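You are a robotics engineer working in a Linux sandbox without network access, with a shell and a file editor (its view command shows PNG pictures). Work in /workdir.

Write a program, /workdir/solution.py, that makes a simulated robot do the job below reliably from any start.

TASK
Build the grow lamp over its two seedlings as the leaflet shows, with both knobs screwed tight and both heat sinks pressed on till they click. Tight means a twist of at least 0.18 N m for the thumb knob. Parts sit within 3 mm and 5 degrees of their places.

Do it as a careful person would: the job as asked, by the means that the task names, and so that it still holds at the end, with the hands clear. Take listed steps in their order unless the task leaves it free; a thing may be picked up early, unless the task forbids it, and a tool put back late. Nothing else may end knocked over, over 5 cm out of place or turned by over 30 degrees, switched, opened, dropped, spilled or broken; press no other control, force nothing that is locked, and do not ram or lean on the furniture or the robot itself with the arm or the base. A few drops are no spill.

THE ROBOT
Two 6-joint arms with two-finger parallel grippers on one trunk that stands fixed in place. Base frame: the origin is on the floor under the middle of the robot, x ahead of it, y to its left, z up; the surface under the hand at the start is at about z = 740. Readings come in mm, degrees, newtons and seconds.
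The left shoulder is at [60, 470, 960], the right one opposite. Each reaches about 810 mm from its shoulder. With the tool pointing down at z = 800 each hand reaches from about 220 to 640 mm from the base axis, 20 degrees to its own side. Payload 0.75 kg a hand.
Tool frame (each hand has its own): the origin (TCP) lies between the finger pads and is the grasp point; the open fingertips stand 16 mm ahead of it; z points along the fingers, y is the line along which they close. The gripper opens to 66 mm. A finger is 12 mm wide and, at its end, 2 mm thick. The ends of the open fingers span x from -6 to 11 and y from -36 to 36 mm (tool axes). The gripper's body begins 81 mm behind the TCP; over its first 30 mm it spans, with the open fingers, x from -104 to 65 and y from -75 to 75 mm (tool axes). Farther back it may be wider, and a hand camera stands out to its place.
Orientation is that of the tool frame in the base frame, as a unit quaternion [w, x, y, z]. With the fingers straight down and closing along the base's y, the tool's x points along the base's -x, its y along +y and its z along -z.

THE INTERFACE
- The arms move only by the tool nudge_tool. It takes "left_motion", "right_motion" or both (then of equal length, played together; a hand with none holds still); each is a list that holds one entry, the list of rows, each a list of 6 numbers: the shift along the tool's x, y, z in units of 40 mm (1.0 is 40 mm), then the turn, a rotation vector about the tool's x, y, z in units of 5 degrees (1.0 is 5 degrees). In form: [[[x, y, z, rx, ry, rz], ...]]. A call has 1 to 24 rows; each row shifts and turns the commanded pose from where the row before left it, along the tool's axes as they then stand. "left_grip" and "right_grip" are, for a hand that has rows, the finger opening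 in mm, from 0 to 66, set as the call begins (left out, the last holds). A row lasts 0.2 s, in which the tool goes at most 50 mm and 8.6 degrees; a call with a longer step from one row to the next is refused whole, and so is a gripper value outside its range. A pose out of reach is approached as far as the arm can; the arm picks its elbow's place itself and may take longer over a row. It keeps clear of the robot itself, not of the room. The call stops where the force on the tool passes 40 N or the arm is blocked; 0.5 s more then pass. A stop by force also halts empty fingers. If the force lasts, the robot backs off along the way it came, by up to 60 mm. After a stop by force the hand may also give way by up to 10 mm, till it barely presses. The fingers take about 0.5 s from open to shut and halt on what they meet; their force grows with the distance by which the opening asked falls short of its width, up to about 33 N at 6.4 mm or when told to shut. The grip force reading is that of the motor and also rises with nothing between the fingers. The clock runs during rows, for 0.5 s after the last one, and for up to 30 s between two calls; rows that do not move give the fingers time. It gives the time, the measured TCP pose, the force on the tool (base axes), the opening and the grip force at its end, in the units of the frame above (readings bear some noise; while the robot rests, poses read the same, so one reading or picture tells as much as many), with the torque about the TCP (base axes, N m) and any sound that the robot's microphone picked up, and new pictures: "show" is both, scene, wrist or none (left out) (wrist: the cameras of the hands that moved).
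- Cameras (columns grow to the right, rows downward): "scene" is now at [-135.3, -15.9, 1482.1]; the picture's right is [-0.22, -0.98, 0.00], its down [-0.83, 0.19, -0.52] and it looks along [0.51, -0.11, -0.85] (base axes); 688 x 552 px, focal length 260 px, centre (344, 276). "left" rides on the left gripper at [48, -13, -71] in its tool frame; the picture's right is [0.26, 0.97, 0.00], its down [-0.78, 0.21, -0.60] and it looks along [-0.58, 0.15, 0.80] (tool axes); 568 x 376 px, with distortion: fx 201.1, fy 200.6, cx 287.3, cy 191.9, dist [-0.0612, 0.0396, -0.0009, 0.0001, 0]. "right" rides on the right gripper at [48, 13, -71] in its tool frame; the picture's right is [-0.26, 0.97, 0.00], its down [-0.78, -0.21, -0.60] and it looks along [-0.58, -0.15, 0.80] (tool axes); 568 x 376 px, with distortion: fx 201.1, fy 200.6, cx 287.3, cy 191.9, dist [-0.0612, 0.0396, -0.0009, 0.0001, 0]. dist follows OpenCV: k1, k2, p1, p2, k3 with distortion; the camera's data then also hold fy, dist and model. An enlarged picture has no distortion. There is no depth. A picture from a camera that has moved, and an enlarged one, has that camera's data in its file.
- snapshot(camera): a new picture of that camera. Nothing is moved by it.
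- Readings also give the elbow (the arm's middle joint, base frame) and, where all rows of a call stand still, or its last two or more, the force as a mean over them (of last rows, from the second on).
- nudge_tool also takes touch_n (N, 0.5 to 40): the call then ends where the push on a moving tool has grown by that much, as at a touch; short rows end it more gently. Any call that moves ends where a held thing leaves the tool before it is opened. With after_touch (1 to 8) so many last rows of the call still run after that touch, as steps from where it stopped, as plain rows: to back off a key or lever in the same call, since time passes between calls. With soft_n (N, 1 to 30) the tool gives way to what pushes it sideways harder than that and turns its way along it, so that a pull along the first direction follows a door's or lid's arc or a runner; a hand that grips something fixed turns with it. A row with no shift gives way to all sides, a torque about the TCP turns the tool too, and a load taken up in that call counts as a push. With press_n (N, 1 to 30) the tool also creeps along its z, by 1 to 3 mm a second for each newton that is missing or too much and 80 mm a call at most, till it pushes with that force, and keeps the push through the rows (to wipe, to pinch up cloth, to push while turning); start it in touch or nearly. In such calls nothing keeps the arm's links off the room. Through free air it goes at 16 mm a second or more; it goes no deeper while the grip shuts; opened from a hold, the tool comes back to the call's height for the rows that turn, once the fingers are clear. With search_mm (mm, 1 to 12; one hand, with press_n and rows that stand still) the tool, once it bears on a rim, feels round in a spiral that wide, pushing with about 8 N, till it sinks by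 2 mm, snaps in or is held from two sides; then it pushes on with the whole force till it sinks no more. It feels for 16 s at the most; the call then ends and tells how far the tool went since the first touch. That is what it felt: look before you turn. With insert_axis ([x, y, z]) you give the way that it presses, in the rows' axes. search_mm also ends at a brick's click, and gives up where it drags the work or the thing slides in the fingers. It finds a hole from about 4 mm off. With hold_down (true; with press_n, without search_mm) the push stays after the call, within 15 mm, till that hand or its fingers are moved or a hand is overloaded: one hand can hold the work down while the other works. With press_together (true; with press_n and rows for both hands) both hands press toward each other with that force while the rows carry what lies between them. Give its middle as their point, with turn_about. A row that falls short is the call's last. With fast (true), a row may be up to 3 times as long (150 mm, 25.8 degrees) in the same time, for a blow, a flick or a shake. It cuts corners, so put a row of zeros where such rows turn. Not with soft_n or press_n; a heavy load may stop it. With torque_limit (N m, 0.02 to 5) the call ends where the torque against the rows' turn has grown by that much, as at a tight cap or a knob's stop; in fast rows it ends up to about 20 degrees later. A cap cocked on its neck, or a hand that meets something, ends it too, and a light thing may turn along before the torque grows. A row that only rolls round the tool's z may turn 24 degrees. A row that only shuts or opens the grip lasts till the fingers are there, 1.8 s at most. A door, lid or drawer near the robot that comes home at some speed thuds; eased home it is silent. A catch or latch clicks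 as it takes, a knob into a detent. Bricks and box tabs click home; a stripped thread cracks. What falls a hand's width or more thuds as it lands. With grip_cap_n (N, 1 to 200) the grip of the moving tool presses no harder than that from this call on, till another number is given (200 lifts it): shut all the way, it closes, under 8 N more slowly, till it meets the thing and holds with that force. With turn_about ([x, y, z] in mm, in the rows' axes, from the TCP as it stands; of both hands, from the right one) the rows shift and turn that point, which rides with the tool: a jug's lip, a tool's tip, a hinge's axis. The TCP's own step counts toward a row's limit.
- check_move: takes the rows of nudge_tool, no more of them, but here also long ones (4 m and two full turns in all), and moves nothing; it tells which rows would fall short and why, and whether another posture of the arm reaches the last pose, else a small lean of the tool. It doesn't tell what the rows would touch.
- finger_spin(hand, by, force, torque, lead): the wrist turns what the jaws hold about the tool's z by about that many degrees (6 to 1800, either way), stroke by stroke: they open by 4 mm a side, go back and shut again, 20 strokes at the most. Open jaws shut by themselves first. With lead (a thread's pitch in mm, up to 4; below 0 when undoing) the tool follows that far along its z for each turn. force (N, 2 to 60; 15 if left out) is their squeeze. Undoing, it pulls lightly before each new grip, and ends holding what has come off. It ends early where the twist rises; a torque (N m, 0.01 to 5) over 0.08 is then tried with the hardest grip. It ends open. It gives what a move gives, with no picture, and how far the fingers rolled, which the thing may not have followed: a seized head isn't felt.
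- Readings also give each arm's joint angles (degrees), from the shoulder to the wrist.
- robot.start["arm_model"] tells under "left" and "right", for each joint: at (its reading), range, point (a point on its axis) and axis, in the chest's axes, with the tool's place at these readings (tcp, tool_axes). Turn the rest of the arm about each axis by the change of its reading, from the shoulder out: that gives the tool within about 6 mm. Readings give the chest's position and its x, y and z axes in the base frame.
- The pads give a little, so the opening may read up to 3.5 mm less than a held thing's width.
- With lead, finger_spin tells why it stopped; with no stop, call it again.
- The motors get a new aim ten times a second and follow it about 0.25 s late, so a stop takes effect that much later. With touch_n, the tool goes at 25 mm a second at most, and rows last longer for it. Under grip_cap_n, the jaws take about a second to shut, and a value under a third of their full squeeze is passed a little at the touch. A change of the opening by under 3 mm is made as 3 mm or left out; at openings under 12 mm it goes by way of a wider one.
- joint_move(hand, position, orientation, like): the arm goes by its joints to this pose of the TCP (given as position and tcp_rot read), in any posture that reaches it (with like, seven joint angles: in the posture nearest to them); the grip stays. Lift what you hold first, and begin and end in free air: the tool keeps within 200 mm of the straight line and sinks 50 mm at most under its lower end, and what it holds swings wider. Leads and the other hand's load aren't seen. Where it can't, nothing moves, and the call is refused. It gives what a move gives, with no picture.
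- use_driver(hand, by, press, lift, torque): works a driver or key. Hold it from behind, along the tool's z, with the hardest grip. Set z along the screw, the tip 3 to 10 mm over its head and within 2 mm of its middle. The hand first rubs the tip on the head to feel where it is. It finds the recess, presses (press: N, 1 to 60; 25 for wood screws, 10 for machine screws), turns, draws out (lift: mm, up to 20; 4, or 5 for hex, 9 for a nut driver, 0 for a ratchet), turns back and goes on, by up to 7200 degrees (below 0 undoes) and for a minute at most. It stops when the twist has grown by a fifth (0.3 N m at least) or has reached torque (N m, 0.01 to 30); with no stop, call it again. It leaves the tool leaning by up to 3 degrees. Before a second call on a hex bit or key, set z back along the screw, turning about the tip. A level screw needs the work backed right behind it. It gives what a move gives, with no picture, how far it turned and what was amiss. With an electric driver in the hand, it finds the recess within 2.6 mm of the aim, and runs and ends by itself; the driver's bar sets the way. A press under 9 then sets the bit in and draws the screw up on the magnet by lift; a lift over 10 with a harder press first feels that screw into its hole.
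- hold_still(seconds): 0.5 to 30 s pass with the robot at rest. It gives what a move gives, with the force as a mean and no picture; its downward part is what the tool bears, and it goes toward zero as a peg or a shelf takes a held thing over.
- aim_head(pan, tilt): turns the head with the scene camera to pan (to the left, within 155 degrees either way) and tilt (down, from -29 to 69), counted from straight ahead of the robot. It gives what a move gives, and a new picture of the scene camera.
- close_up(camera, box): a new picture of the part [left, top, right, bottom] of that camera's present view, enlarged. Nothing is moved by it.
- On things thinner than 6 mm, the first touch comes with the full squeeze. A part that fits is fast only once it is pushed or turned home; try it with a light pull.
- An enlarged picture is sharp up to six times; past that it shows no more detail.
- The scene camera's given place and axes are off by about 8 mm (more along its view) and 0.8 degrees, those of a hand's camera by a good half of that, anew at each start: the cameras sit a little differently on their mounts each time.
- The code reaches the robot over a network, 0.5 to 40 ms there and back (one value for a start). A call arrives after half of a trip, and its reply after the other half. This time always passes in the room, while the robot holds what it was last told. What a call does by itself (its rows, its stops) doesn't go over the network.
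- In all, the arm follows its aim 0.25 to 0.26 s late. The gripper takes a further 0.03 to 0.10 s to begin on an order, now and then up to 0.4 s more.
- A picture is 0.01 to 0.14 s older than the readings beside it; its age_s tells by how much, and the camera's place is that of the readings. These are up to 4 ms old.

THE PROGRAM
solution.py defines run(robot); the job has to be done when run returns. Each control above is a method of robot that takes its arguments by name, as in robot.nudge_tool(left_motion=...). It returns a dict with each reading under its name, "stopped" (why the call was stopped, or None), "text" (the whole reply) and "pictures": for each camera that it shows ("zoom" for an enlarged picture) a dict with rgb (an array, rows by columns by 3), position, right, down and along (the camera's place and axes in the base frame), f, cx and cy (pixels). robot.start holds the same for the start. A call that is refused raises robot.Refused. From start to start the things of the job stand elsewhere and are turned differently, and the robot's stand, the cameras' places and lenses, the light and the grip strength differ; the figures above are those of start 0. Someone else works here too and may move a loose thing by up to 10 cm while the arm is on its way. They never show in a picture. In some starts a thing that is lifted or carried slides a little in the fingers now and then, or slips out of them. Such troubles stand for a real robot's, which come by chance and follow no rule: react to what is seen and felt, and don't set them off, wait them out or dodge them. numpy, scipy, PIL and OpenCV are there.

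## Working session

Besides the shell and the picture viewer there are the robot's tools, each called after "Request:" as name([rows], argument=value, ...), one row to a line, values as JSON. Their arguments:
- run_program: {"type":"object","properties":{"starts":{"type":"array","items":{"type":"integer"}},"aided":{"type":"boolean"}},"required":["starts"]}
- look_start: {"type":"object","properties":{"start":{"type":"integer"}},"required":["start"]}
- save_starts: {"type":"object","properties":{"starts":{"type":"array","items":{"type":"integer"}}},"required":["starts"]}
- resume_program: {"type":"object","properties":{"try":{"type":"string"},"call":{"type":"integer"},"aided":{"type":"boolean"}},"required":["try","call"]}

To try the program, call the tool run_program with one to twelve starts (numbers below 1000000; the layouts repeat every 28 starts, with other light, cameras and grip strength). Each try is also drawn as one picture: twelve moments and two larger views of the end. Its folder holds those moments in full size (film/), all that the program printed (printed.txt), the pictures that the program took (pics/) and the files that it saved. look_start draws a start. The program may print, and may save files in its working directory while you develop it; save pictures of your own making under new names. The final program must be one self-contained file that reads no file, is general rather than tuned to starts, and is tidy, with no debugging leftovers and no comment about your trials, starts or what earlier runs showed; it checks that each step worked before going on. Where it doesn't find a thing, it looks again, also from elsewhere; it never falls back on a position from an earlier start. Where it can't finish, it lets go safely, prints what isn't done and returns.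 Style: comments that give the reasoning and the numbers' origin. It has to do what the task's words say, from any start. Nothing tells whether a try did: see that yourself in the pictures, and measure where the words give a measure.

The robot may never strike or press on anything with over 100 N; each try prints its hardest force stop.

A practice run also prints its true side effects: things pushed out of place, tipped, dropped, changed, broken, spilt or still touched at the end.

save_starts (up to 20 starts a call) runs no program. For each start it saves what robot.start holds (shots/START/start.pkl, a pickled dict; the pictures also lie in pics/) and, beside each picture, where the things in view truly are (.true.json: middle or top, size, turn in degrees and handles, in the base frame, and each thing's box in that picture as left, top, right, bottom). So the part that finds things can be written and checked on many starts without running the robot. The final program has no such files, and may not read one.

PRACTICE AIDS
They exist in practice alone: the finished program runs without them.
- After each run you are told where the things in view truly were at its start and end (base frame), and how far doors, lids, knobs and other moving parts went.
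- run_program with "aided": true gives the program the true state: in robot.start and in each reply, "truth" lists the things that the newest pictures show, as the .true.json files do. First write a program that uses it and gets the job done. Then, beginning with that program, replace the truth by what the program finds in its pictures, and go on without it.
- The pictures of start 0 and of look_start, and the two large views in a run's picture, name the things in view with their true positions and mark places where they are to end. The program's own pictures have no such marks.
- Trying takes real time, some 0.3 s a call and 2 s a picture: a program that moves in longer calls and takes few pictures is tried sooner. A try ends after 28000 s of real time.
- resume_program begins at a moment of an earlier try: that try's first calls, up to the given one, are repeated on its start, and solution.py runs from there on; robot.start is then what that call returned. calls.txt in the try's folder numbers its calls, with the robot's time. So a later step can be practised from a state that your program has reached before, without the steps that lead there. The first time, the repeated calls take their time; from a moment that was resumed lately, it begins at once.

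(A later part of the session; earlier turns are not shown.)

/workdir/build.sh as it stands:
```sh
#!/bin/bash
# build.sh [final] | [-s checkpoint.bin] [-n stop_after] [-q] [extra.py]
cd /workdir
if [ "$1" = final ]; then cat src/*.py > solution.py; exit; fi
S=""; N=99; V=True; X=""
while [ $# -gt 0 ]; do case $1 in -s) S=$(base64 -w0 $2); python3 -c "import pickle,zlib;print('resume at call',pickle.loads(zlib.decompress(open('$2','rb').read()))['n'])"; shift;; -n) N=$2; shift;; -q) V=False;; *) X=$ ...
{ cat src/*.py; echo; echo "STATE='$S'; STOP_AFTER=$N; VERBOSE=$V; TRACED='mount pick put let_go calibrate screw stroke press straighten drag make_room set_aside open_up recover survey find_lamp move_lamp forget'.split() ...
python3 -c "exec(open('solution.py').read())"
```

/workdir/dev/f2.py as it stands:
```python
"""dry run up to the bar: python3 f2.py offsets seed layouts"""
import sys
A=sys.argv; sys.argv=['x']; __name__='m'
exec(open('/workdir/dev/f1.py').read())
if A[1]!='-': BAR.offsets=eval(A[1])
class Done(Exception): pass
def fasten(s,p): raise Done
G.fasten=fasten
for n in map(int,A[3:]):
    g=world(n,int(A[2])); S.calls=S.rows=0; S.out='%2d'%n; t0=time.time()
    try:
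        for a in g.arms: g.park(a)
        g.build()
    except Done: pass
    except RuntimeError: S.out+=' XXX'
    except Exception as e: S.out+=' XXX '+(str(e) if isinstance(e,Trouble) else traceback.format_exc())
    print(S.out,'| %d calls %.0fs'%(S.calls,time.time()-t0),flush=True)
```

```bash
cd /workdir; ./build.sh; cd dev; export OMP_NUM_THREADS=1; (python3 f2.py - 1 $(seq 0 13) > /tmp/a.txt 2>&1 &  python3 f2.py - 1 $(seq 14 27) > /tmp/b.txt 2>&1; wait); cat /tmp/a.txt /tmp/b.txt | grep "@90\|XXX\|slack" | cut -c1-200
```

```text
(no output)
```

Request:
run_program(starts=[58,39,40,41,42,43,48,49,55,56,57,60])

```text
start 58: the program ran to its end; ended at 1279 s after 752 calls; force stops 0; side effects: none; picture: runs/031_start58/film.png
truly, at the start (base frame, mm): lamp base middle [439.0, -19.0, 759.0], turned -89.0 degrees; pot saucer middle [327.0, -31.0, 757.0], turned -88.0 degrees; lamp bar middle [574.0, -6.0, 747.0], turned -88.0 degrees; square post middle [523.0, 194.0, 832.0], turned -64.0 degrees; seedling pot middle [305.0, 125.0, 780.0], turned 47.0 degrees; lamp shade middle [559.0, -379.0, 762.0], turned -19.0 degrees; light module middle [337.0, 197.0, 749.0], turned 146.0 degrees; square post middle [583.0, 223.0, 832.0], turned -64.0 degrees; seedling pot middle [425.0, 212.0, 780.0], turned 4.0 degrees; lamp shade middle [331.0, -265.0, 762.0], turned -18.0 degrees; light module middle [319.0, -203.0, 749.0], turned 109.0 degrees; thumb knob middle [580.0, -311.0, 753.0], turned 6.0 degrees; heat sink middle [410.0, -212.0, 755.0], turned 25.0 degrees; thumb knob middle [556.0, -193.0, 753.0], turned -101.0 degrees; heat sink middle [442.0, -300.0, 755.0], turned -99.0 degrees; filter cartridge middle [325.0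, -452.0, 756.0], turned 90.0 degrees
truly, at the end (base frame, mm): lamp base middle [440.0, -19.0, 759.0], turned -89.0 degrees; pot saucer middle [440.0, -18.0, 771.0], turned -89.0 degrees; lamp bar middle [439.0, -19.0, 901.0], turned -89.0 degrees; square post middle [438.0, 99.0, 836.0], turned -90.0 degrees; seedling pot middle [440.0, 34.0, 798.0], turned 60.0 degrees; lamp shade middle [439.0, 33.0, 904.0], turned 86.0 degrees; light module middle [439.0, 33.0, 928.0], turned 146.0 degrees; square post middle [441.0, -137.0, 836.0], turned -91.0 degrees; seedling pot middle [442.0, -70.0, 798.0], turned -11.0 degrees; lamp shade middle [440.0, -71.0, 904.0], turned -4.0 degrees; light module middle [440.0, -71.0, 928.0], turned 79.0 degrees; thumb knob middle [441.0, -137.0, 921.0], turned -41.0 degrees; heat sink middle [439.0, 33.0, 935.0], turned 91.0 degrees; thumb knob middle [438.0, 99.0, 921.0], turned -81.0 degrees; heat sink middle [440.0, -71.0, 935.0], turned -90.0 degrees; filter cartridge middle [325.0, -452.0, 756.0], turned 90.0 degrees
truly, parts that move: brown carton right bottom flap turns from 90 (shut) to 0 (open) degrees: -0 at the start, -0 to -0 on the way, -0 at the end
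doubts [] fitted 15

start 39: the program ran to its end; ended at 888 s after 522 calls; force stops 0; side effects: none; picture: runs/031_start39/film.png
truly, at the start (base frame, mm): lamp base middle [444.0, -23.0, 759.0], turned -86.0 degrees; pot saucer middle [308.0, 9.0, 757.0], turned -84.0 degrees; lamp bar middle [555.0, 10.0, 747.0], turned -90.0 degrees; square post middle [528.0, 207.0, 832.0], turned -100.0 degrees; seedling pot middle [497.0, 300.0, 780.0], turned -82.0 degrees; lamp shade middle [508.0, -208.0, 762.0], turned 117.0 degrees; light module middle [416.0, 172.0, 749.0], turned -29.0 degrees; square post middle [593.0, 196.0, 832.0], turned -100.0 degrees; seedling pot middle [326.0, 212.0, 780.0], turned -158.0 degrees; lamp shade middle [467.0, -329.0, 762.0], turned 97.0 degrees; light module middle [285.0, 145.0, 749.0], turned 60.0 degrees; thumb knob middle [613.0, 1.0, 753.0], turned -105.0 degrees; heat sink middle [305.0, -140.0, 755.0], turned -102.0 degrees; thumb knob middle [598.0, -297.0, 753.0], turned -125.0 degrees; heat sink middle [349.0, -218.0, 755.0], turned 135.0 degrees; post holder middle [561.0, 202.0, 754.0], turned -100.0 degrees
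truly, at the end (base frame, mm): lamp base middle [444.0, -23.0, 759.0], turned -86.0 degrees; pot saucer middle [445.0, -23.0, 771.0], turned -86.0 degrees; lamp bar middle [444.0, -23.0, 901.0], turned -87.0 degrees; square post middle [437.0, 95.0, 836.0], turned -177.0 degrees; seedling pot middle [449.0, -76.0, 798.0], turned -138.0 degrees; lamp shade middle [508.0, -208.0, 762.0], turned 117.0 degrees; light module middle [285.0, 218.0, 749.0], turned -44.0 degrees; square post middle [452.0, -140.0, 836.0], turned -176.0 degrees; seedling pot middle [441.0, 28.0, 798.0], turned -153.0 degrees; lamp shade middle [467.0, -329.0, 762.0], turned 97.0 degrees; light module middle [285.0, 145.0, 749.0], turned 60.0 degrees; heat sink middle [305.0, -140.0, 755.0], turned -102.0 degrees; thumb knob middle [437.0, 95.0, 921.0], turned -72.0 degrees; heat sink middle [349.0, -218.0, 755.0], turned 135.0 degrees; float ring middle [315.0, -505.0, 747.0], turned 90.0 degrees; float keeper middle [315.0, -455.0, 747.0], turned 90.0 degrees
truly, parts that move: brown carton right bottom flap turns from 90 (shut) to 0 (open) degrees: -0 at the start, -0 to -0 on the way, -0 at the end
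Mishap: the knob is not seen where it was put
Mishap: no grip reaches the knob
Mishap: no grip reaches the knob
Mishap: no grip reaches the knob
Mishap: no grip reaches the knob
doubts [] fitted 8
FAILED Trouble('no grip reaches the knob')

start 40: the program ran to its end; ended at 1574 s after 971 calls; force stops 0; side effects: none; picture: runs/031_start40/film.png
truly, at the start (base frame, mm): lamp base middle [496.0, 66.0, 759.0], turned -88.0 degrees; pot saucer middle [381.0, 105.0, 757.0], turned -86.0 degrees; lamp bar middle [619.0, 64.0, 747.0], turned -87.0 degrees; square post middle [537.0, 269.0, 832.0], turned -98.0 degrees; seedling pot middle [514.0, 341.0, 780.0], turned 9.0 degrees; lamp shade middle [623.0, -240.0, 762.0], turned -129.0 degrees; light module middle [446.0, 297.0, 749.0], turned 40.0 degrees; square post middle [602.0, 260.0, 832.0], turned -98.0 degrees; seedling pot middle [356.0, 301.0, 780.0], turned 54.0 degrees; lamp shade middle [701.0, -216.0, 762.0], turned 175.0 degrees; light module middle [493.0, -218.0, 749.0], turned -88.0 degrees; thumb knob middle [653.0, -154.0, 753.0], turned -177.0 degrees; heat sink middle [408.0, -286.0, 755.0], turned 50.0 degrees; thumb knob middle [371.0, -79.0, 753.0], turned 56.0 degrees; heat sink middle [566.0, -140.0, 755.0], turned -64.0 degrees; tank lid middle [515.0, -678.0, 754.0], turned 90.0 degrees
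truly, at the end (base frame, mm): lamp base middle [496.0, 66.0, 759.0], turned -88.0 degrees; pot saucer middle [497.0, 66.0, 771.0], turned -88.0 degrees; lamp bar middle [496.0, 67.0, 901.0], turned -87.0 degrees; square post middle [491.0, 184.0, 836.0], turned -89.0 degrees; seedling pot middle [499.0, 14.0, 798.0], turned -35.0 degrees; lamp shade middle [494.0, 119.0, 904.0], turned -68.0 degrees; light module middle [494.0, 118.0, 928.0], turned 14.0 degrees; square post middle [501.0, -52.0, 836.0], turned -179.0 degrees; seedling pot middle [495.0, 118.0, 798.0], turned 40.0 degrees; lamp shade middle [498.0, 14.0, 904.0], turned -139.0 degrees; light module middle [498.0, 14.0, 928.0], turned 19.0 degrees; thumb knob middle [501.0, -52.0, 921.0], turned -172.0 degrees; heat sink middle [494.0, 119.0, 935.0], turned 93.0 degrees; thumb knob middle [491.0, 184.0, 921.0], turned 70.0 degrees; heat sink middle [498.0, 14.0, 935.0], turned -87.0 degrees; float ring middle [365.0, -455.0, 747.0], turned 90.0 degrees
truly, parts that move: brown carton right bottom flap turns from 90 (shut) to 0 (open) degrees: -0 at the start, -0 to -0 on the way, -0 at the end
Mishap: the place for the post is not seen
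Mishap: the fingers met something over the heat sink
doubts [] fitted 15

start 41: the program ran to its end; ended at 1430 s after 865 calls; force stops 0; side effects: none; picture: runs/031_start41/film.png
truly, at the start (base frame, mm): lamp base middle [435.0, -77.0, 759.0], turned -89.0 degrees; pot saucer middle [303.0, -101.0, 757.0], turned 81.0 degrees; lamp bar middle [570.0, -87.0, 747.0], turned -83.0 degrees; square post middle [501.0, 150.0, 832.0], turned -88.0 degrees; seedling pot middle [332.0, 141.0, 780.0], turned -36.0 degrees; lamp shade middle [453.0, -419.0, 762.0], turned 63.0 degrees; light module middle [258.0, 49.0, 749.0], turned 30.0 degrees; square post middle [567.0, 152.0, 832.0], turned -88.0 degrees; seedling pot middle [426.0, 141.0, 780.0], turned 86.0 degrees; lamp shade middle [492.0, -287.0, 762.0], turned 6.0 degrees; light module middle [315.0, -251.0, 749.0], turned 2.0 degrees; thumb knob middle [582.0, -397.0, 753.0], turned -47.0 degrees; heat sink middle [327.0, -365.0, 755.0], turned -1.0 degrees; thumb knob middle [391.0, -294.0, 753.0], turned -4.0 degrees; heat sink middle [327.0, 49.0, 755.0], turned -83.0 degrees; humidifier tank middle [485.0, -532.0, 790.0], turned 90.0 degrees
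truly, at the end (base frame, mm): lamp base middle [435.0, -77.0, 759.0], turned -89.0 degrees; pot saucer middle [435.0, -77.0, 771.0], turned 91.0 degrees; lamp bar middle [434.0, -76.0, 901.0], turned -89.0 degrees; square post middle [433.0, 41.0, 836.0], turned 179.0 degrees; seedling pot middle [435.0, -25.0, 798.0], turned -34.0 degrees; lamp shade middle [434.0, -25.0, 904.0], turned 141.0 degrees; light module middle [433.0, -25.0, 928.0], turned 33.0 degrees; square post middle [436.0, -195.0, 836.0], turned 179.0 degrees; seedling pot middle [437.0, -129.0, 798.0], turned 159.0 degrees; lamp shade middle [435.0, -129.0, 904.0], turned 68.0 degrees; thumb knob middle [433.0, 41.0, 921.0], turned 23.0 degrees; heat sink middle [434.0, -25.0, 935.0], turned 91.0 degrees; thumb knob middle [436.0, -195.0, 921.0], turned -7.0 degrees; heat sink middle [435.0, -129.0, 935.0], turned -90.0 degrees; filter cartridge middle [325.0, -502.0, 756.0], turned 90.0 degrees; brown carton back bottom flap middle [331.0, 515.0, 750.0], turned to 0.0 degrees (shut 90.0, open 0.0)
truly, parts that move: brown carton back bottom flap turns from 90 (shut) to 0 (open) degrees: 0 at the start, 0 to 0 on the way, 0 at the end
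Mishap: the place for the bar is not seen
doubts [] fitted 15

start 42: the program ran to its end; ended at 1498 s after 884 calls; force stops 0; side effects: none; picture: runs/031_start42/film.png
truly, at the start (base frame, mm): lamp base middle [500.0, 124.0, 759.0], turned -89.0 degrees; pot saucer middle [372.0, 109.0, 757.0], turned -82.0 degrees; lamp bar middle [620.0, 98.0, 747.0], turned -102.0 degrees; square post middle [528.0, 312.0, 832.0], turned -91.0 degrees; seedling pot middle [611.0, 384.0, 780.0], turned -88.0 degrees; lamp shade middle [622.0, -97.0, 762.0], turned -119.0 degrees; light module middle [327.0, 351.0, 749.0], turned -74.0 degrees; square post middle [594.0, 311.0, 832.0], turned -91.0 degrees; seedling pot middle [347.0, 280.0, 780.0], turned -49.0 degrees; lamp shade middle [489.0, -210.0, 762.0], turned 117.0 degrees; light module middle [367.0, -28.0, 749.0], turned 96.0 degrees; thumb knob middle [552.0, -91.0, 753.0], turned -176.0 degrees; heat sink middle [429.0, -60.0, 755.0], turned -9.0 degrees; thumb knob middle [623.0, -163.0, 753.0], turned -114.0 degrees; heat sink middle [351.0, -158.0, 755.0], turned -65.0 degrees; post holder middle [561.0, 311.0, 754.0], turned -91.0 degrees
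truly, at the end (base frame, mm): lamp base middle [500.0, 124.0, 759.0], turned -89.0 degrees; pot saucer middle [500.0, 124.0, 771.0], turned -89.0 degrees; lamp bar middle [500.0, 124.0, 901.0], turned -89.0 degrees; square post middle [501.0, 6.0, 836.0], turned 179.0 degrees; seedling pot middle [501.0, 71.0, 798.0], turned -134.0 degrees; lamp shade middle [501.0, 73.0, 904.0], turned -85.0 degrees; light module middle [502.0, 73.0, 928.0], turned 48.0 degrees; square post middle [499.0, 242.0, 836.0], turned -91.0 degrees; seedling pot middle [501.0, 176.0, 798.0], turned -48.0 degrees; lamp shade middle [500.0, 177.0, 904.0], turned -140.0 degrees; thumb knob middle [499.0, 242.0, 921.0], turned -146.0 degrees; heat sink middle [500.0, 177.0, 935.0], turned 92.0 degrees; thumb knob middle [501.0, 6.0, 921.0], turned -94.0 degrees; heat sink middle [501.0, 73.0, 935.0], turned 89.0 degrees; float ring middle [365.0, -405.0, 747.0], turned 90.0 degrees; filter cartridge middle [375.0, -302.0, 756.0], turned 90.0 degrees
truly, parts that move: brown carton right bottom flap turns from 90 (shut) to 0 (open) degrees: -0 at the start, -0 to -0 on the way, -0 at the end
Mishap: the shade slipped out of the fingers
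doubts [] fitted 15

start 43: the program ran to its end; ended at 685 s after 338 calls; force stops 0; side effects: none; picture: runs/031_start43/film.png
truly, at the start (base frame, mm): lamp base middle [446.0, 12.0, 759.0], turned -96.0 degrees; pot saucer middle [325.0, 10.0, 757.0], turned -90.0 degrees; lamp bar middle [573.0, 16.0, 747.0], turned -82.0 degrees; square post middle [496.0, 218.0, 832.0], turned -95.0 degrees; seedling pot middle [298.0, 228.0, 780.0], turned -175.0 degrees; lamp shade middle [350.0, -282.0, 762.0], turned 125.0 degrees; light module middle [310.0, 161.0, 749.0], turned -44.0 degrees; square post middle [562.0, 212.0, 832.0], turned -95.0 degrees; seedling pot middle [426.0, 299.0, 780.0], turned -168.0 degrees; lamp shade middle [698.0, -180.0, 762.0], turned 56.0 degrees; light module middle [256.0, 156.0, 749.0], turned 104.0 degrees; thumb knob middle [275.0, -153.0, 753.0], turned 0.0 degrees; heat sink middle [519.0, -196.0, 755.0], turned -41.0 degrees; thumb knob middle [568.0, -304.0, 753.0], turned 101.0 degrees; heat sink middle [415.0, -191.0, 755.0], turned -57.0 degrees; post holder middle [529.0, 215.0, 754.0], turned -95.0 degrees
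truly, at the end (base frame, mm): lamp base middle [446.0, 12.0, 759.0], turned -96.0 degrees; pot saucer middle [446.0, 11.0, 771.0], turned -96.0 degrees; lamp bar middle [573.0, 39.0, 747.0], turned -83.0 degrees; square post middle [496.0, 218.0, 832.0], turned -95.0 degrees; seedling pot middle [298.0, 130.0, 766.0], turned -84.0 degrees; lamp shade middle [350.0, -282.0, 762.0], turned 125.0 degrees; light module middle [310.0, 167.0, 749.0], turned -43.0 degrees; square post middle [562.0, 212.0, 832.0], turned -95.0 degrees; seedling pot middle [452.0, 63.0, 798.0], turned 141.0 degrees; lamp shade middle [698.0, -180.0, 762.0], turned 56.0 degrees; light module middle [256.0, 156.0, 749.0], turned 104.0 degrees; thumb knob middle [275.0, -153.0, 753.0], turned 0.0 degrees; heat sink middle [519.0, -196.0, 755.0], turned -41.0 degrees; thumb knob middle [568.0, -304.0, 753.0], turned 101.0 degrees; heat sink middle [415.0, -191.0, 755.0], turned -57.0 degrees; float ring middle [315.0, -505.0, 747.0], turned 90.0 degrees
truly, parts that move: brown carton right bottom flap turns from 90 (shut) to 0 (open) degrees: -0 at the start, -0 to -0 on the way, -0 at the end
Mishap: the pot is not seen where it was put
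Mishap: no loose pot is to be seen
Mishap: no loose pot is to be seen
Mishap: no loose pot is to be seen
Mishap: no loose pot is to be seen
doubts [] fitted 3
FAILED Trouble('no loose pot is to be seen')

start 48: the program ran to its end; ended at 1543 s after 920 calls; force stops 0; side effects: none; picture: runs/031_start48/film.png
truly, at the start (base frame, mm): lamp base middle [495.0, 10.0, 759.0], turned -90.0 degrees; pot saucer middle [353.0, 10.0, 757.0], turned -86.0 degrees; lamp bar middle [616.0, 70.0, 747.0], turned -92.0 degrees; square post middle [538.0, 266.0, 832.0], turned -83.0 degrees; seedling pot middle [449.0, 234.0, 780.0], turned -81.0 degrees; lamp shade middle [656.0, -245.0, 762.0], turned 137.0 degrees; light module middle [357.0, 247.0, 749.0], turned 85.0 degrees; square post middle [604.0, 274.0, 832.0], turned -83.0 degrees; seedling pot middle [693.0, 284.0, 780.0], turned 0.0 degrees; lamp shade middle [575.0, -185.0, 762.0], turned -74.0 degrees; light module middle [358.0, -131.0, 749.0], turned -36.0 degrees; thumb knob middle [490.0, -206.0, 753.0], turned -15.0 degrees; heat sink middle [450.0, -271.0, 755.0], turned 160.0 degrees; thumb knob middle [520.0, -331.0, 753.0], turned 22.0 degrees; heat sink middle [362.0, -235.0, 755.0], turned 176.0 degrees; post holder middle [571.0, 270.0, 754.0], turned -83.0 degrees
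truly, at the end (base frame, mm): lamp base middle [495.0, 10.0, 759.0], turned -90.0 degrees; pot saucer middle [495.0, 10.0, 771.0], turned -90.0 degrees; lamp bar middle [496.0, 10.0, 901.0], turned -90.0 degrees; square post middle [495.0, -108.0, 836.0], turned 178.0 degrees; seedling pot middle [496.0, 62.0, 798.0], turned 160.0 degrees; lamp shade middle [496.0, 63.0, 904.0], turned 168.0 degrees; light module middle [497.0, 63.0, 928.0], turned 70.0 degrees; square post middle [495.0, 128.0, 836.0], turned -91.0 degrees; seedling pot middle [495.0, -42.0, 798.0], turned 0.0 degrees; lamp shade middle [496.0, -41.0, 904.0], turned -90.0 degrees; light module middle [496.0, -42.0, 928.0], turned -39.0 degrees; thumb knob middle [495.0, 128.0, 921.0], turned 110.0 degrees; heat sink middle [496.0, -41.0, 935.0], turned -90.0 degrees; thumb knob middle [495.0, -108.0, 921.0], turned 47.0 degrees; heat sink middle [497.0, 63.0, 935.0], turned -91.0 degrees; float ring middle [365.0, -505.0, 747.0], turned 90.0 degrees
truly, parts that move: brown carton right bottom flap turns from 90 (shut) to 0 (open) degrees: -0 at the start, -0 to -0 on the way, -0 at the end
Mishap: the fingers met something over the bar
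Mishap: the fingers met something over the bar
Mishap: the fingers met something over the bar
doubts [] fitted 15

start 49: the program ran to its end; ended at 1321 s after 770 calls; force stops 0; side effects: none; picture: runs/031_start49/film.png
truly, at the start (base frame, mm): lamp base middle [431.0, -16.0, 759.0], turned -93.0 degrees; pot saucer middle [302.0, 52.0, 757.0], turned 95.0 degrees; lamp bar middle [543.0, 4.0, 747.0], turned -87.0 degrees; square post middle [480.0, 206.0, 832.0], turned -93.0 degrees; seedling pot middle [301.0, 236.0, 780.0], turned -152.0 degrees; lamp shade middle [414.0, -280.0, 762.0], turned 106.0 degrees; light module middle [278.0, -111.0, 749.0], turned -24.0 degrees; square post middle [546.0, 203.0, 832.0], turned -93.0 degrees; seedling pot middle [504.0, 286.0, 780.0], turned 156.0 degrees; lamp shade middle [583.0, -194.0, 762.0], turned -87.0 degrees; light module middle [668.0, -251.0, 749.0], turned 131.0 degrees; thumb knob middle [744.0, -218.0, 753.0], turned -31.0 degrees; heat sink middle [411.0, -206.0, 755.0], turned -163.0 degrees; thumb knob middle [291.0, -185.0, 753.0], turned 119.0 degrees; heat sink middle [533.0, -325.0, 755.0], turned 163.0 degrees; filter cartridge middle [325.0, -402.0, 756.0], turned 90.0 degrees
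truly, at the end (base frame, mm): lamp base middle [431.0, -16.0, 759.0], turned -93.0 degrees; pot saucer middle [432.0, -15.0, 771.0], turned 87.0 degrees; lamp bar middle [431.0, -16.0, 901.0], turned -93.0 degrees; square post middle [424.0, -134.0, 836.0], turned 175.0 degrees; seedling pot middle [435.0, 36.0, 798.0], turned -156.0 degrees; lamp shade middle [429.0, -68.0, 904.0], turned 118.0 degrees; light module middle [434.0, 36.0, 928.0], turned 6.0 degrees; square post middle [437.0, 102.0, 836.0], turned -94.0 degrees; seedling pot middle [429.0, -67.0, 798.0], turned 2.0 degrees; lamp shade middle [434.0, 36.0, 904.0], turned -59.0 degrees; thumb knob middle [437.0, 102.0, 921.0], turned 7.0 degrees; heat sink middle [434.0, 36.0, 935.0], turned 86.0 degrees; thumb knob middle [424.0, -134.0, 921.0], turned 80.0 degrees; heat sink middle [429.0, -68.0, 935.0], turned -94.0 degrees; float keeper middle [315.0, -455.0, 747.0], turned 90.0 degrees; float ring middle [315.0, -505.0, 747.0], turned 90.0 degrees
truly, parts that move: brown carton right bottom flap turns from 90 (shut) to 0 (open) degrees: -0 at the start, -0 to -0 on the way, -0 at the end
Mishap: the fingers shut to 27.0 mm on the post
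doubts [] fitted 15

start 55: the program ran to its end; ended at 1586 s after 952 calls; force stops 0; side effects: none; picture: runs/031_start55/film.png
truly, at the start (base frame, mm): lamp base middle [555.0, -54.0, 759.0], turned -91.0 degrees; pot saucer middle [407.0, -51.0, 757.0], turned -87.0 degrees; lamp bar middle [682.0, -117.0, 747.0], turned -80.0 degrees; square post middle [621.0, 203.0, 832.0], turned -99.0 degrees; seedling pot middle [428.0, 153.0, 780.0], turned -32.0 degrees; lamp shade middle [737.0, -307.0, 762.0], turned 140.0 degrees; light module middle [455.0, 242.0, 749.0], turned 37.0 degrees; square post middle [686.0, 192.0, 832.0], turned -99.0 degrees; seedling pot middle [524.0, 147.0, 780.0], turned 170.0 degrees; lamp shade middle [620.0, -307.0, 762.0], turned -170.0 degrees; light module middle [526.0, -277.0, 749.0], turned 179.0 degrees; thumb knob middle [501.0, -222.0, 753.0], turned -177.0 degrees; heat sink middle [441.0, -204.0, 755.0], turned 101.0 degrees; thumb knob middle [478.0, -363.0, 753.0], turned -85.0 degrees; heat sink middle [413.0, -307.0, 755.0], turned -141.0 degrees; filter cartridge middle [425.0, -452.0, 756.0], turned 90.0 degrees
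truly, at the end (base frame, mm): lamp base middle [555.0, -54.0, 759.0], turned -92.0 degrees; pot saucer middle [555.0, -54.0, 771.0], turned -91.0 degrees; lamp bar middle [556.0, -54.0, 901.0], turned -92.0 degrees; square post middle [558.0, 64.0, 836.0], turned -92.0 degrees; seedling pot middle [557.0, -2.0, 798.0], turned -170.0 degrees; lamp shade middle [557.0, -3.0, 904.0], turned 165.0 degrees; light module middle [554.0, -107.0, 928.0], turned -11.0 degrees; square post middle [552.0, -172.0, 836.0], turned 177.0 degrees; seedling pot middle [555.0, -106.0, 798.0], turned 122.0 degrees; lamp shade middle [553.0, -107.0, 904.0], turned -125.0 degrees; thumb knob middle [558.0, 64.0, 921.0], turned -102.0 degrees; heat sink middle [553.0, -107.0, 935.0], turned 87.0 degrees; thumb knob middle [552.0, -172.0, 921.0], turned -71.0 degrees; heat sink middle [557.0, -3.0, 935.0], turned 87.0 degrees; filter cartridge middle [425.0, -452.0, 756.0], turned 90.0 degrees; float keeper middle [415.0, -505.0, 747.0], turned 90.0 degrees
truly, parts that move: brown carton right bottom flap turns from 90 (shut) to 0 (open) degrees: -0 at the start, -0 to -0 on the way, -0 at the end; brown carton back bottom flap turns from 90 (shut) to 0 (open) degrees: 0 at the start, 0 to 0 on the way, 0 at the end
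doubts [] fitted 15

start 56: the program ran to its end; ended at 1279 s after 761 calls; force stops 0; side effects: none; picture: runs/031_start56/film.png
truly, at the start (base frame, mm): lamp base middle [445.0, -40.0, 759.0], turned -90.0 degrees; pot saucer middle [315.0, -71.0, 757.0], turned -102.0 degrees; lamp bar middle [556.0, -49.0, 747.0], turned -91.0 degrees; square post middle [537.0, 171.0, 832.0], turned -104.0 degrees; seedling pot middle [309.0, 104.0, 780.0], turned 62.0 degrees; lamp shade middle [663.0, -270.0, 762.0], turned -71.0 degrees; light module middle [365.0, 189.0, 749.0], turned 5.0 degrees; square post middle [601.0, 155.0, 832.0], turned -104.0 degrees; seedling pot middle [457.0, 178.0, 780.0], turned -167.0 degrees; lamp shade middle [366.0, -365.0, 762.0], turned 135.0 degrees; light module middle [293.0, -299.0, 749.0], turned 141.0 degrees; thumb knob middle [497.0, -312.0, 753.0], turned 81.0 degrees; heat sink middle [475.0, -232.0, 755.0], turned -110.0 degrees; thumb knob middle [558.0, -252.0, 753.0], turned 113.0 degrees; heat sink middle [340.0, -228.0, 755.0], turned 150.0 degrees; filter cartridge middle [325.0, -452.0, 756.0], turned 90.0 degrees
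truly, at the end (base frame, mm): lamp base middle [445.0, -40.0, 759.0], turned -90.0 degrees; pot saucer middle [445.0, -40.0, 771.0], turned -90.0 degrees; lamp bar middle [445.0, -40.0, 901.0], turned -90.0 degrees; square post middle [445.0, 78.0, 836.0], turned 180.0 degrees; seedling pot middle [446.0, 12.0, 798.0], turned 62.0 degrees; lamp shade middle [445.0, 12.0, 904.0], turned -27.0 degrees; light module middle [446.0, 12.0, 928.0], turned 5.0 degrees; square post middle [445.0, -158.0, 836.0], turned 179.0 degrees; seedling pot middle [444.0, -91.0, 798.0], turned 129.0 degrees; lamp shade middle [446.0, -92.0, 904.0], turned 166.0 degrees; thumb knob middle [444.0, 79.0, 921.0], turned 128.0 degrees; heat sink middle [445.0, -92.0, 935.0], turned -91.0 degrees; thumb knob middle [445.0, -158.0, 921.0], turned 125.0 degrees; heat sink middle [445.0, 12.0, 935.0], turned 90.0 degrees; filter cartridge middle [325.0, -452.0, 756.0], turned 90.0 degrees; float keeper middle [315.0, -505.0, 747.0], turned 90.0 degrees
truly, parts that move: brown carton right bottom flap turns from 90 (shut) to 0 (open) degrees: -0 at the start, -0 to -0 on the way, -0 at the end
doubts [] fitted 15

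start 57: the program ran to its end; ended at 591 s after 296 calls; force stops 0; side effects: none; picture: runs/031_start57/film.png
truly, at the start (base frame, mm): lamp base middle [452.0, 69.0, 759.0], turned -89.0 degrees; pot saucer middle [332.0, 22.0, 757.0], turned -94.0 degrees; lamp bar middle [560.0, 70.0, 747.0], turned -93.0 degrees; square post middle [506.0, 252.0, 832.0], turned -86.0 degrees; seedling pot middle [579.0, 323.0, 780.0], turned 5.0 degrees; lamp shade middle [612.0, -265.0, 762.0], turned -177.0 degrees; light module middle [338.0, 357.0, 749.0], turned 132.0 degrees; square post middle [572.0, 256.0, 832.0], turned -86.0 degrees; seedling pot middle [313.0, 215.0, 780.0], turned 146.0 degrees; lamp shade middle [363.0, -255.0, 762.0], turned 131.0 degrees; light module middle [360.0, -156.0, 749.0], turned 130.0 degrees; thumb knob middle [578.0, -131.0, 753.0], turned 29.0 degrees; heat sink middle [463.0, -161.0, 755.0], turned 65.0 degrees; thumb knob middle [647.0, -193.0, 753.0], turned -163.0 degrees; heat sink middle [289.0, -121.0, 755.0], turned 81.0 degrees; post holder middle [539.0, 254.0, 754.0], turned -86.0 degrees
truly, at the end (base frame, mm): lamp base middle [452.0, 69.0, 759.0], turned -89.0 degrees; pot saucer middle [453.0, 69.0, 771.0], turned -89.0 degrees; lamp bar middle [560.0, 70.0, 747.0], turned -93.0 degrees; square post middle [506.0, 252.0, 832.0], turned -86.0 degrees; seedling pot middle [452.0, 120.0, 798.0], turned -9.0 degrees; lamp shade middle [612.0, -265.0, 762.0], turned -177.0 degrees; light module middle [338.0, 357.0, 749.0], turned 132.0 degrees; square post middle [572.0, 256.0, 832.0], turned -86.0 degrees; seedling pot middle [413.0, 245.0, 766.0], turned 100.0 degrees; lamp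 shade middle [363.0, -255.0, 762.0], turned 131.0 degrees; light module middle [360.0, -156.0, 749.0], turned 130.0 degrees; thumb knob middle [578.0, -131.0, 753.0], turned 29.0 degrees; heat sink middle [463.0, -161.0, 755.0], turned 65.0 degrees; thumb knob middle [647.0, -193.0, 753.0], turned -163.0 degrees; heat sink middle [289.0, -121.0, 755.0], turned 81.0 degrees; float ring middle [315.0, -455.0, 747.0], turned 90.0 degrees
truly, parts that move: brown carton right bottom flap turns from 90 (shut) to 0 (open) degrees: -0 at the start, -0 to -0 on the way, -0 at the end
Mishap: the pot slipped out of the fingers
Mishap: no loose pot is to be seen
Mishap: no loose pot is to be seen
Mishap: no loose pot is to be seen
Mishap: no loose pot is to be seen
doubts [] fitted 3
FAILED Trouble('no loose pot is to be seen')

start 60: the program ran to its end; ended at 1375 s after 827 calls; force stops 0; side effects: none; picture: runs/031_start60/film.png
truly, at the start (base frame, mm): lamp base middle [444.0, 117.0, 759.0], turned -86.0 degrees; pot saucer middle [309.0, 114.0, 757.0], turned -86.0 degrees; lamp bar middle [555.0, 110.0, 747.0], turned -90.0 degrees; square post middle [459.0, 339.0, 832.0], turned -89.0 degrees; seedling pot middle [368.0, 354.0, 780.0], turned 41.0 degrees; lamp shade middle [317.0, -192.0, 762.0], turned -129.0 degrees; light module middle [620.0, 253.0, 749.0], turned -169.0 degrees; square post middle [525.0, 341.0, 832.0], turned -89.0 degrees; seedling pot middle [611.0, 349.0, 780.0], turned -48.0 degrees; lamp shade middle [641.0, -169.0, 762.0], turned 163.0 degrees; light module middle [365.0, -127.0, 749.0], turned -109.0 degrees; thumb knob middle [418.0, -243.0, 753.0], turned -99.0 degrees; heat sink middle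 [426.0, -87.0, 755.0], turned -167.0 degrees; thumb knob middle [606.0, -75.0, 753.0], turned 128.0 degrees; heat sink middle [335.0, -39.0, 755.0], turned -43.0 degrees; post holder middle [492.0, 340.0, 754.0], turned -89.0 degrees
truly, at the end (base frame, mm): lamp base middle [444.0, 117.0, 759.0], turned -86.0 degrees; pot saucer middle [445.0, 117.0, 771.0], turned -86.0 degrees; lamp bar middle [445.0, 117.0, 901.0], turned -86.0 degrees; square post middle [453.0, 0.0, 836.0], turned -177.0 degrees; seedling pot middle [449.0, 65.0, 798.0], turned 60.0 degrees; lamp shade middle [442.0, 170.0, 904.0], turned -125.0 degrees; square post middle [436.0, 235.0, 836.0], turned -86.0 degrees; seedling pot middle [442.0, 169.0, 798.0], turned -89.0 degrees; lamp shade middle [450.0, 66.0, 904.0], turned -164.0 degrees; thumb knob middle [436.0, 235.0, 921.0], turned 29.0 degrees; heat sink middle [450.0, 66.0, 935.0], turned 93.0 degrees; thumb knob middle [453.0, 0.0, 921.0], turned 133.0 degrees; heat sink middle [442.0, 170.0, 935.0], turned -86.0 degrees; float ring middle [315.0, -405.0, 747.0], turned 90.0 degrees; float keeper middle [315.0, -355.0, 747.0], turned 90.0 degrees; filter cartridge middle [325.0, -302.0, 756.0], turned 90.0 degrees
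doubts [] fitted 15
```

```bash
cd /workdir; grep -n -B28 -m1 "TROUBLE" runs/031_start43/out.txt | cut -c1-190; echo ======; grep -n -B22 -m1 "TROUBLE" runs/031_start57/out.txt | cut -c1-190
```

```text
110-  96   179     fit#59 pot 0.22 [461.09  54.22 782.97] yaw -6.0 tilt 11.3 d [ 3.1  1.1 -2.7 -0.2  5.1 -0. ]
111-  96   179     fit#60 pot 0.23 [461.5   53.57 782.43] yaw -6.1 tilt 10.6 d [ 2.   1.2  1.8 -0.1  5.9 -0. ]
112-  96   179     fit#61 pot 0.30 [464.43  48.91 788.02] yaw -5.9 tilt 12.6 d [-2.9  1.6 -2.7  0.1  3.8  0. ]
113-  96   179     fit#62 pot 0.37 [473.41  37.12 785.32] yaw -5.5 tilt 16.4 d [ 0.6  1.9 -1.2  0.1  0.9 -0. ]
114-  96   179     fit#63 pot 0.38 [473.57  36.81 783.12] yaw -5.5 tilt 16.2 d [ 1.5  1.8  1.5  0.3  0.6 -0. ]
115-  96   179     fit#64 pot 0.34 [473.56  35.95 789.21] yaw -5.1 tilt 18.5 d [-0.7  2.6 -2.4  0.1  3.  -0. ]
116-  96   179     fit#65 pot 0.24 [458.88  60.4  786.64] yaw -4.1 tilt 23.7 d [ 1.4 -1.2 -1.5  0.1  0.8  0. ]
117-  96   179     fit#66 pot 0.23 [461.27  59.25 785.2 ] yaw -4.5 tilt 21.6 d [-1.6 -2.2  2.3 -0.2  2.8 -0. ]
118-  96   179     fit#67 pot 0.23 [463.49  53.16 792.59] yaw -4.9 tilt 19.8 d [-3.1 -0.3  0.7  0.1  4.6 -0. ]
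119-  96   179     fit#68 pot 0.28 [474.27  35.35 787.42] yaw -4.4 tilt 22.4 d [ 2.5  2.4 -0.4 -0.  -1.1 -0. ]
120-  96   179     fit#69 pot 0.26 [477.89  33.71 783.21] yaw -4.5 tilt 22.3 d [ 0.7  0.7  0.  -0.1 -1.3  0. ]
121-  96   179     fit#70 pot 0.51 [476.44  34.57 794.42] yaw -4.9 tilt 20.0 d [-2.8  1.2  2.5  0.  -3.6 -0. ]
122-  97   179     fit#71 saucer 0.74 [446.57  14.9  755.88] yaw 83.8 tilt 0.8 d [0.1 1.7 0.9 0.  0.  0. ]
123-  98   186       line z827.2 err [-30.8   1.   -8.2] [ 0.2  0.1 -0.4] F [-5.5, 4.2, -0.4] 51.6
124-  99   187       line z823.2 err [-28.4   1.1  -1. ] [-0.2 -0.3 -0.4] F [1.8, -1.1, 2.8] 51.6
125- 100   188       glide 1 err [-33.8   1.1   2.2] [ 0.7  0.5 -0.3]
126- 101   190       line z809.2 err [-35.6   3.   -4.7] [0.9 0.6 0.2] F [-11.3, 12.0, 8.4] 48.8
127- 102   190       line z805.2 err [-35.3   2.9  -0.8] [0.8 0.6 0.2] F [1.6, -0.1, 12.5] 48.8
128- 103   192       line z801.2 err [-34.6   2.6  -0.2] [0.7 0.4 0.1] F [3.2, -2.5, 13.5] 48.0
129- 104   193       !! nudge_tool None ['left hand out of reach, approached as far as the arm can: row 2 (row 2: joint 2 at its end (1 is at the shoulder); short by 3.0 mm and 0.0 degrees)'
130- 104   193       line z797.2 err [-34.4   2.6   3.7] [0.6 0.4 0.1] F [2.1, -1.1, 15.7] 48.0
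131- 104   193     tap L place[452  67 759] [452.9  67.6 799.2] -> 1.72
132- 104   193   let_go L pot
133- 106   195     grip (66.0,) 66.0 0.0
134- 107   197     line z852.7 err [-0.2 -1.  -9.9] [-0.1  0.2 -0.1] F [-5.5, 5.1, -0.3] 66.0
135- 108   197     fit#72 pot 0.13 [436.35  83.52 763.91] yaw -6.2 tilt 1.4 d [ 6.3 -7.1  3.6 -0.3  1.3 -0. ]
136- 109   197     fit#73 pot 0.20 [437.45  84.26 760.42] yaw -6.2 tilt 0.3 d [ 7.3 -6.2  1.8 -0.3 -0.1  0. ]
137- 109   197     forget pot[431  91 759]
138: 109   197     TROUBLE the pot is not seen where it was put
======
66-  64   128       line z786.4 err [-0.6  0.8 -0.4] [-0.2  0.4  0.1] F [-1.6, 1.3, 1.9] 11.2
67-  65   129       line z782.4 err [0.1 0.7 2.7] [-0.3  0.3 -0. ] F [-0.1, -1.5, 5.5] 11.2
68-  65   129     tap L place[448  67 754] [448.5  67.3 784.4] -> 0.66
69-  65   129   let_go L saucer
70-  67   131     grip (32,) 32.0 0.1
71-  68   132     line z816.6 err [0.8 0.  0.3] [-0.  -0.1  0. ] F [-1.1, -1.0, -4.4] 32.0
72-  69   132     fit#47 saucer 0.71 [446.75  67.89 755.65] yaw 91.3 tilt 1.3 d [ 1.   2.2  0.5 -1.4  0.3  0.7]
73-  69   132   sits L saucer[447  68 756] place[448  67 754] -> True
74-  69   132     miss [1.3 1.5 1.2] tilt 1.3 yaw 0.7 true None
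75-  69   132 CHECKPOINT 1 call 69
76-  69   132 mount pot place[446 120 758]
77-  69   132   plan pot[578 319 740] place[446 120 758] -> (8.40,L,(330,30,0),place[446 120 758],(225,30,0))
78-  69   132   plan pot[310 213 740] place[446 120 758] -> (0.19,L,(315,0,0),place[446 120 758],(225,0,0))
79-  69   132   pick L pot[310 213 740] (315,0,0)
80-  71   137     fit#48 pot 0.88 [310.54 213.91 739.68] yaw -0.0 tilt 0.1 d [ 0.5  0.6 -0.3 -0.1  0.   0. ]
81-  73   140     glide 2 err [-0.2 -0.2 -0.2] [-0.1  0.1 -0.1]
82-  74   142     line z792.7 err [-0.1  1.  -0. ] [ 0.1 -0.2  0.1] F [1.6, -0.6, 3.5] 65.9
83-  75   143     line z788.7 err [-0.8  0.9 -0.2] [ 0.3 -0.1  0.1] F [0.5, 0.4, 3.2] 65.9
84-  76   145     grip (0, 15, 4) 51.5 13.4
85-  77   146     line z817.8 err [ 2.2  0.2 -0.1] [ 0.  -0.   0.2] F [-0.7, 1.7, -6.4] 51.5
86-  77   146   put L place[446 120 758] (225,0,0)
87-  78   149     !! nudge_tool stopped in row 7 (left hand): the held thing left the tool; the commanded pose is now the measured one []
88:  78   149     TROUBLE the pot slipped out of the fingers
```

```bash
cd /workdir; grep -n -B32 -A14 -m1 "TROUBLE" runs/031_start39/out.txt | cut -c1-190; grep -n "stock#\|plan\|make_room" runs/031_start39/out.txt | tail -14 | cut -c1-190
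```

```text
151- 143   262       line z768.1 err [ 0.5 -0.3 -0.3] [-0.1 -0.1  0.2] F [1.1, -2.1, 3.7] 24.8
152- 144   263       line z764.1 err [ 0.9 -0.1  0.8] [-0.1 -0.2  0.1] F [0.5, -1.0, 9.0] 24.8
153- 145   264       line z760.1 err [ 1.8 -0.1  4.2] [-0.3 -0.4  0.2] F [-2.5, 2.5, 21.2] 24.8
154- 145   264     let_go L light module
155- 147   266       grip (46,) 45.8 0.0
156- 148   268       line z785.5 err [ 0.1  0.1 -1.8] [ 0.3  0.2 -0.2] F [-0.7, 1.6, -7.0] 45.8
157- 149   268       fit#61 light module 0.96 [281.01 219.04 740.48] yaw -15.1 tilt 0.5 d [-0.4  0.4  0.1  0.7  0.7  0. ]
158- 149   268     sits L light module[281 219 740] spot[280 220 740] -> True
159- 149   268       miss [ 1.  -1.   0.5] tilt 0.5 yaw -0.1 true None
160- 149   268 -> False
161- 149   268 open_up
162- 149   268   set_aside knob[611   5 740]
163- 149   268     pick L knob[611   5 740] (300,45,0)
164- 151   279       fit#62 knob 0.86 [609.73   4.21 741.45] yaw 8.9 tilt 0.3 d [-1.3 -0.6  1.5 -0.2 -0.2 -0.8]
165- 152   281       glide 1 err [-0.1  0.8  1.2] [-0.2  0.   0.1]
166- 153   282       line z772.0 err [-0.2  1.  -0.2] [-0.1  0.1  0. ] F [-12.4, 7.8, 4.8] 48.8
167- 154   283       line z768.0 err [1.  1.1 0. ] [-0.1  0.1  0. ] F [-12.7, 9.2, 4.5] 48.8
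168- 155   285       grip (0, 200, 4) 27.5 23.8
169- 156   287       line z798.6 err [-1.9  1.2 -6.9] [0.5 0.4 0.4] F [9.8, -6.8, -6.1] 27.5
170- 156   287     put L spot[280  60 740] (45,45,0)
171- 159   294       fit#63 knob 0.85 [283.06  59.47 760.74] yaw 104.0 tilt 0.6 d [-1.  -0.6  0.9 -0.1  0.8 -1. ]
172- 160   295       !! nudge_tool None ["left hand out of reach, approached as far as the arm can: row 2 (row 2: the arm would meet the robot's body; short by 4.0 mm and 1.0 degrees)"]
173- 160   295       line z778.3 err [1.3 0.6 5.4] [ 0.4 -0.3 -0.6] F [-1.9, 8.7, 3.8] 27.5
174- 161   297       line z774.3 err [ 3.9 -0.7  7.7] [-0.7 -0.3 -0. ] F [-2.4, 9.0, 3.8] 27.5
175- 162   298       line z770.3 err [ 4.  -0.7 11.7] [-0.8 -0.3  0. ] F [-1.7, 9.9, 3.5] 27.5
176- 162   298     let_go L knob
177- 164   299       !! nudge_tool None ['heard: thud']
178- 164   299       grip (48.5,) 48.5 0.0
179- 165   301       line z809.4 err [ 2.8 -0.7  9.7] [-0.7 -0.3  0. ] F [3.5, -12.6, -5.5] 48.5
180- 166   301       fit#64 knob 0.07 [276.9   69.61 760.38] yaw 122.1 tilt 1.1 d [14.1  0.6  5.   0.9 -0.4 17.6]
181- 167   301       fit#65 knob 0.00 [273.99  49.59 738.89] yaw 110.5 tilt 0.3 d [-4.5  8.4 -1.1  0.3  0.1  6. ]
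182- 167   301       forget knob[281  56 740]
183: 167   301       TROUBLE the knob is not seen where it was put
184- 167   301 recover
185- 169   304   grip (44.2,) 44.2 0.1
186- 170   305   grip (60.5,) 60.5 0.1
187- 171   307   line z859.8 err [ 1.3 -1.5  4.3] [-0.5  0.3 -0.5] F [-0.3, 0.4, -4.9] 60.5
188- 171   307   survey [277.63  49.99 819.76]
189- 179   313     stock#3 gone () new () missing (knob)
190- 181   319     fit#66 knob 0.25 [226.12   0.35 740.  ] yaw -7.8 tilt 0.0 d [-11.4   7.9  -0.   -0.   -0.   -7.8]
191- 181   319     fit#67 knob 0.43 [226.3  -40.35 740.  ] yaw -12.4 tilt 0.0 d [-11.2 -10.4  -0.    0.    0.  -12.4]
192- 181   319     stock#4 gone () new () missing (knob)
193- 184   328     stock#5 gone () new () missing (knob)
194- 186   332     fit#68 knob 0.34 [225.25 212.96 740.  ] yaw 0.8 tilt 0.0 d [-12.3  -9.5   0.   -0.    0.    0.8]
195- 186   332     fit#69 knob 0.23 [225.34 157.67 740.  ] yaw 0.5 tilt 0.0 d [-12.2 -12.3   0.   -0.   -0.    0.5]
196- 186   332     stock#6 gone () new () missing (knob)
197- 190   341     fit#70 knob 0.20 [383.41 372.   740.  ] yaw 0.6 tilt 0.0 d [ -4.1 -10.5  -0.    0.    0.    0.6]
499: 480   852 plan knob[605 378 740] place[ 449 -137  910] -> (inf,R,None,place[ 449 -137  910],None)
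500: 480   852 make_room (knob[605 378 740])
507: 492   863     stock#13 gone () new () missing ()
508: 492   863 plan knob[605 378 740] place[ 449 -137  910] -> (inf,R,None,place[ 449 -137  910],None)
509: 492   863 make_room (knob[605 378 740])
514: 502   871     stock#14 gone () new () missing ()
515: 502   871 plan knob[605 378 740] place[ 449 -137  910] -> (inf,R,None,place[ 449 -137  910],None)
516: 502   871 make_room (knob[605 378 740])
521: 512   880     stock#15 gone () new () missing ()
522: 512   880 plan knob[605 378 740] place[ 449 -137  910] -> (inf,R,None,place[ 449 -137  910],None)
523: 512   880 make_room (knob[605 378 740])
528: 522   888     stock#16 gone () new () missing ()
529: 522   888 plan knob[605 378 740] place[ 449 -137  910] -> (inf,R,None,place[ 449 -137  910],None)
530: 522   888 make_room (knob[605 378 740])
```

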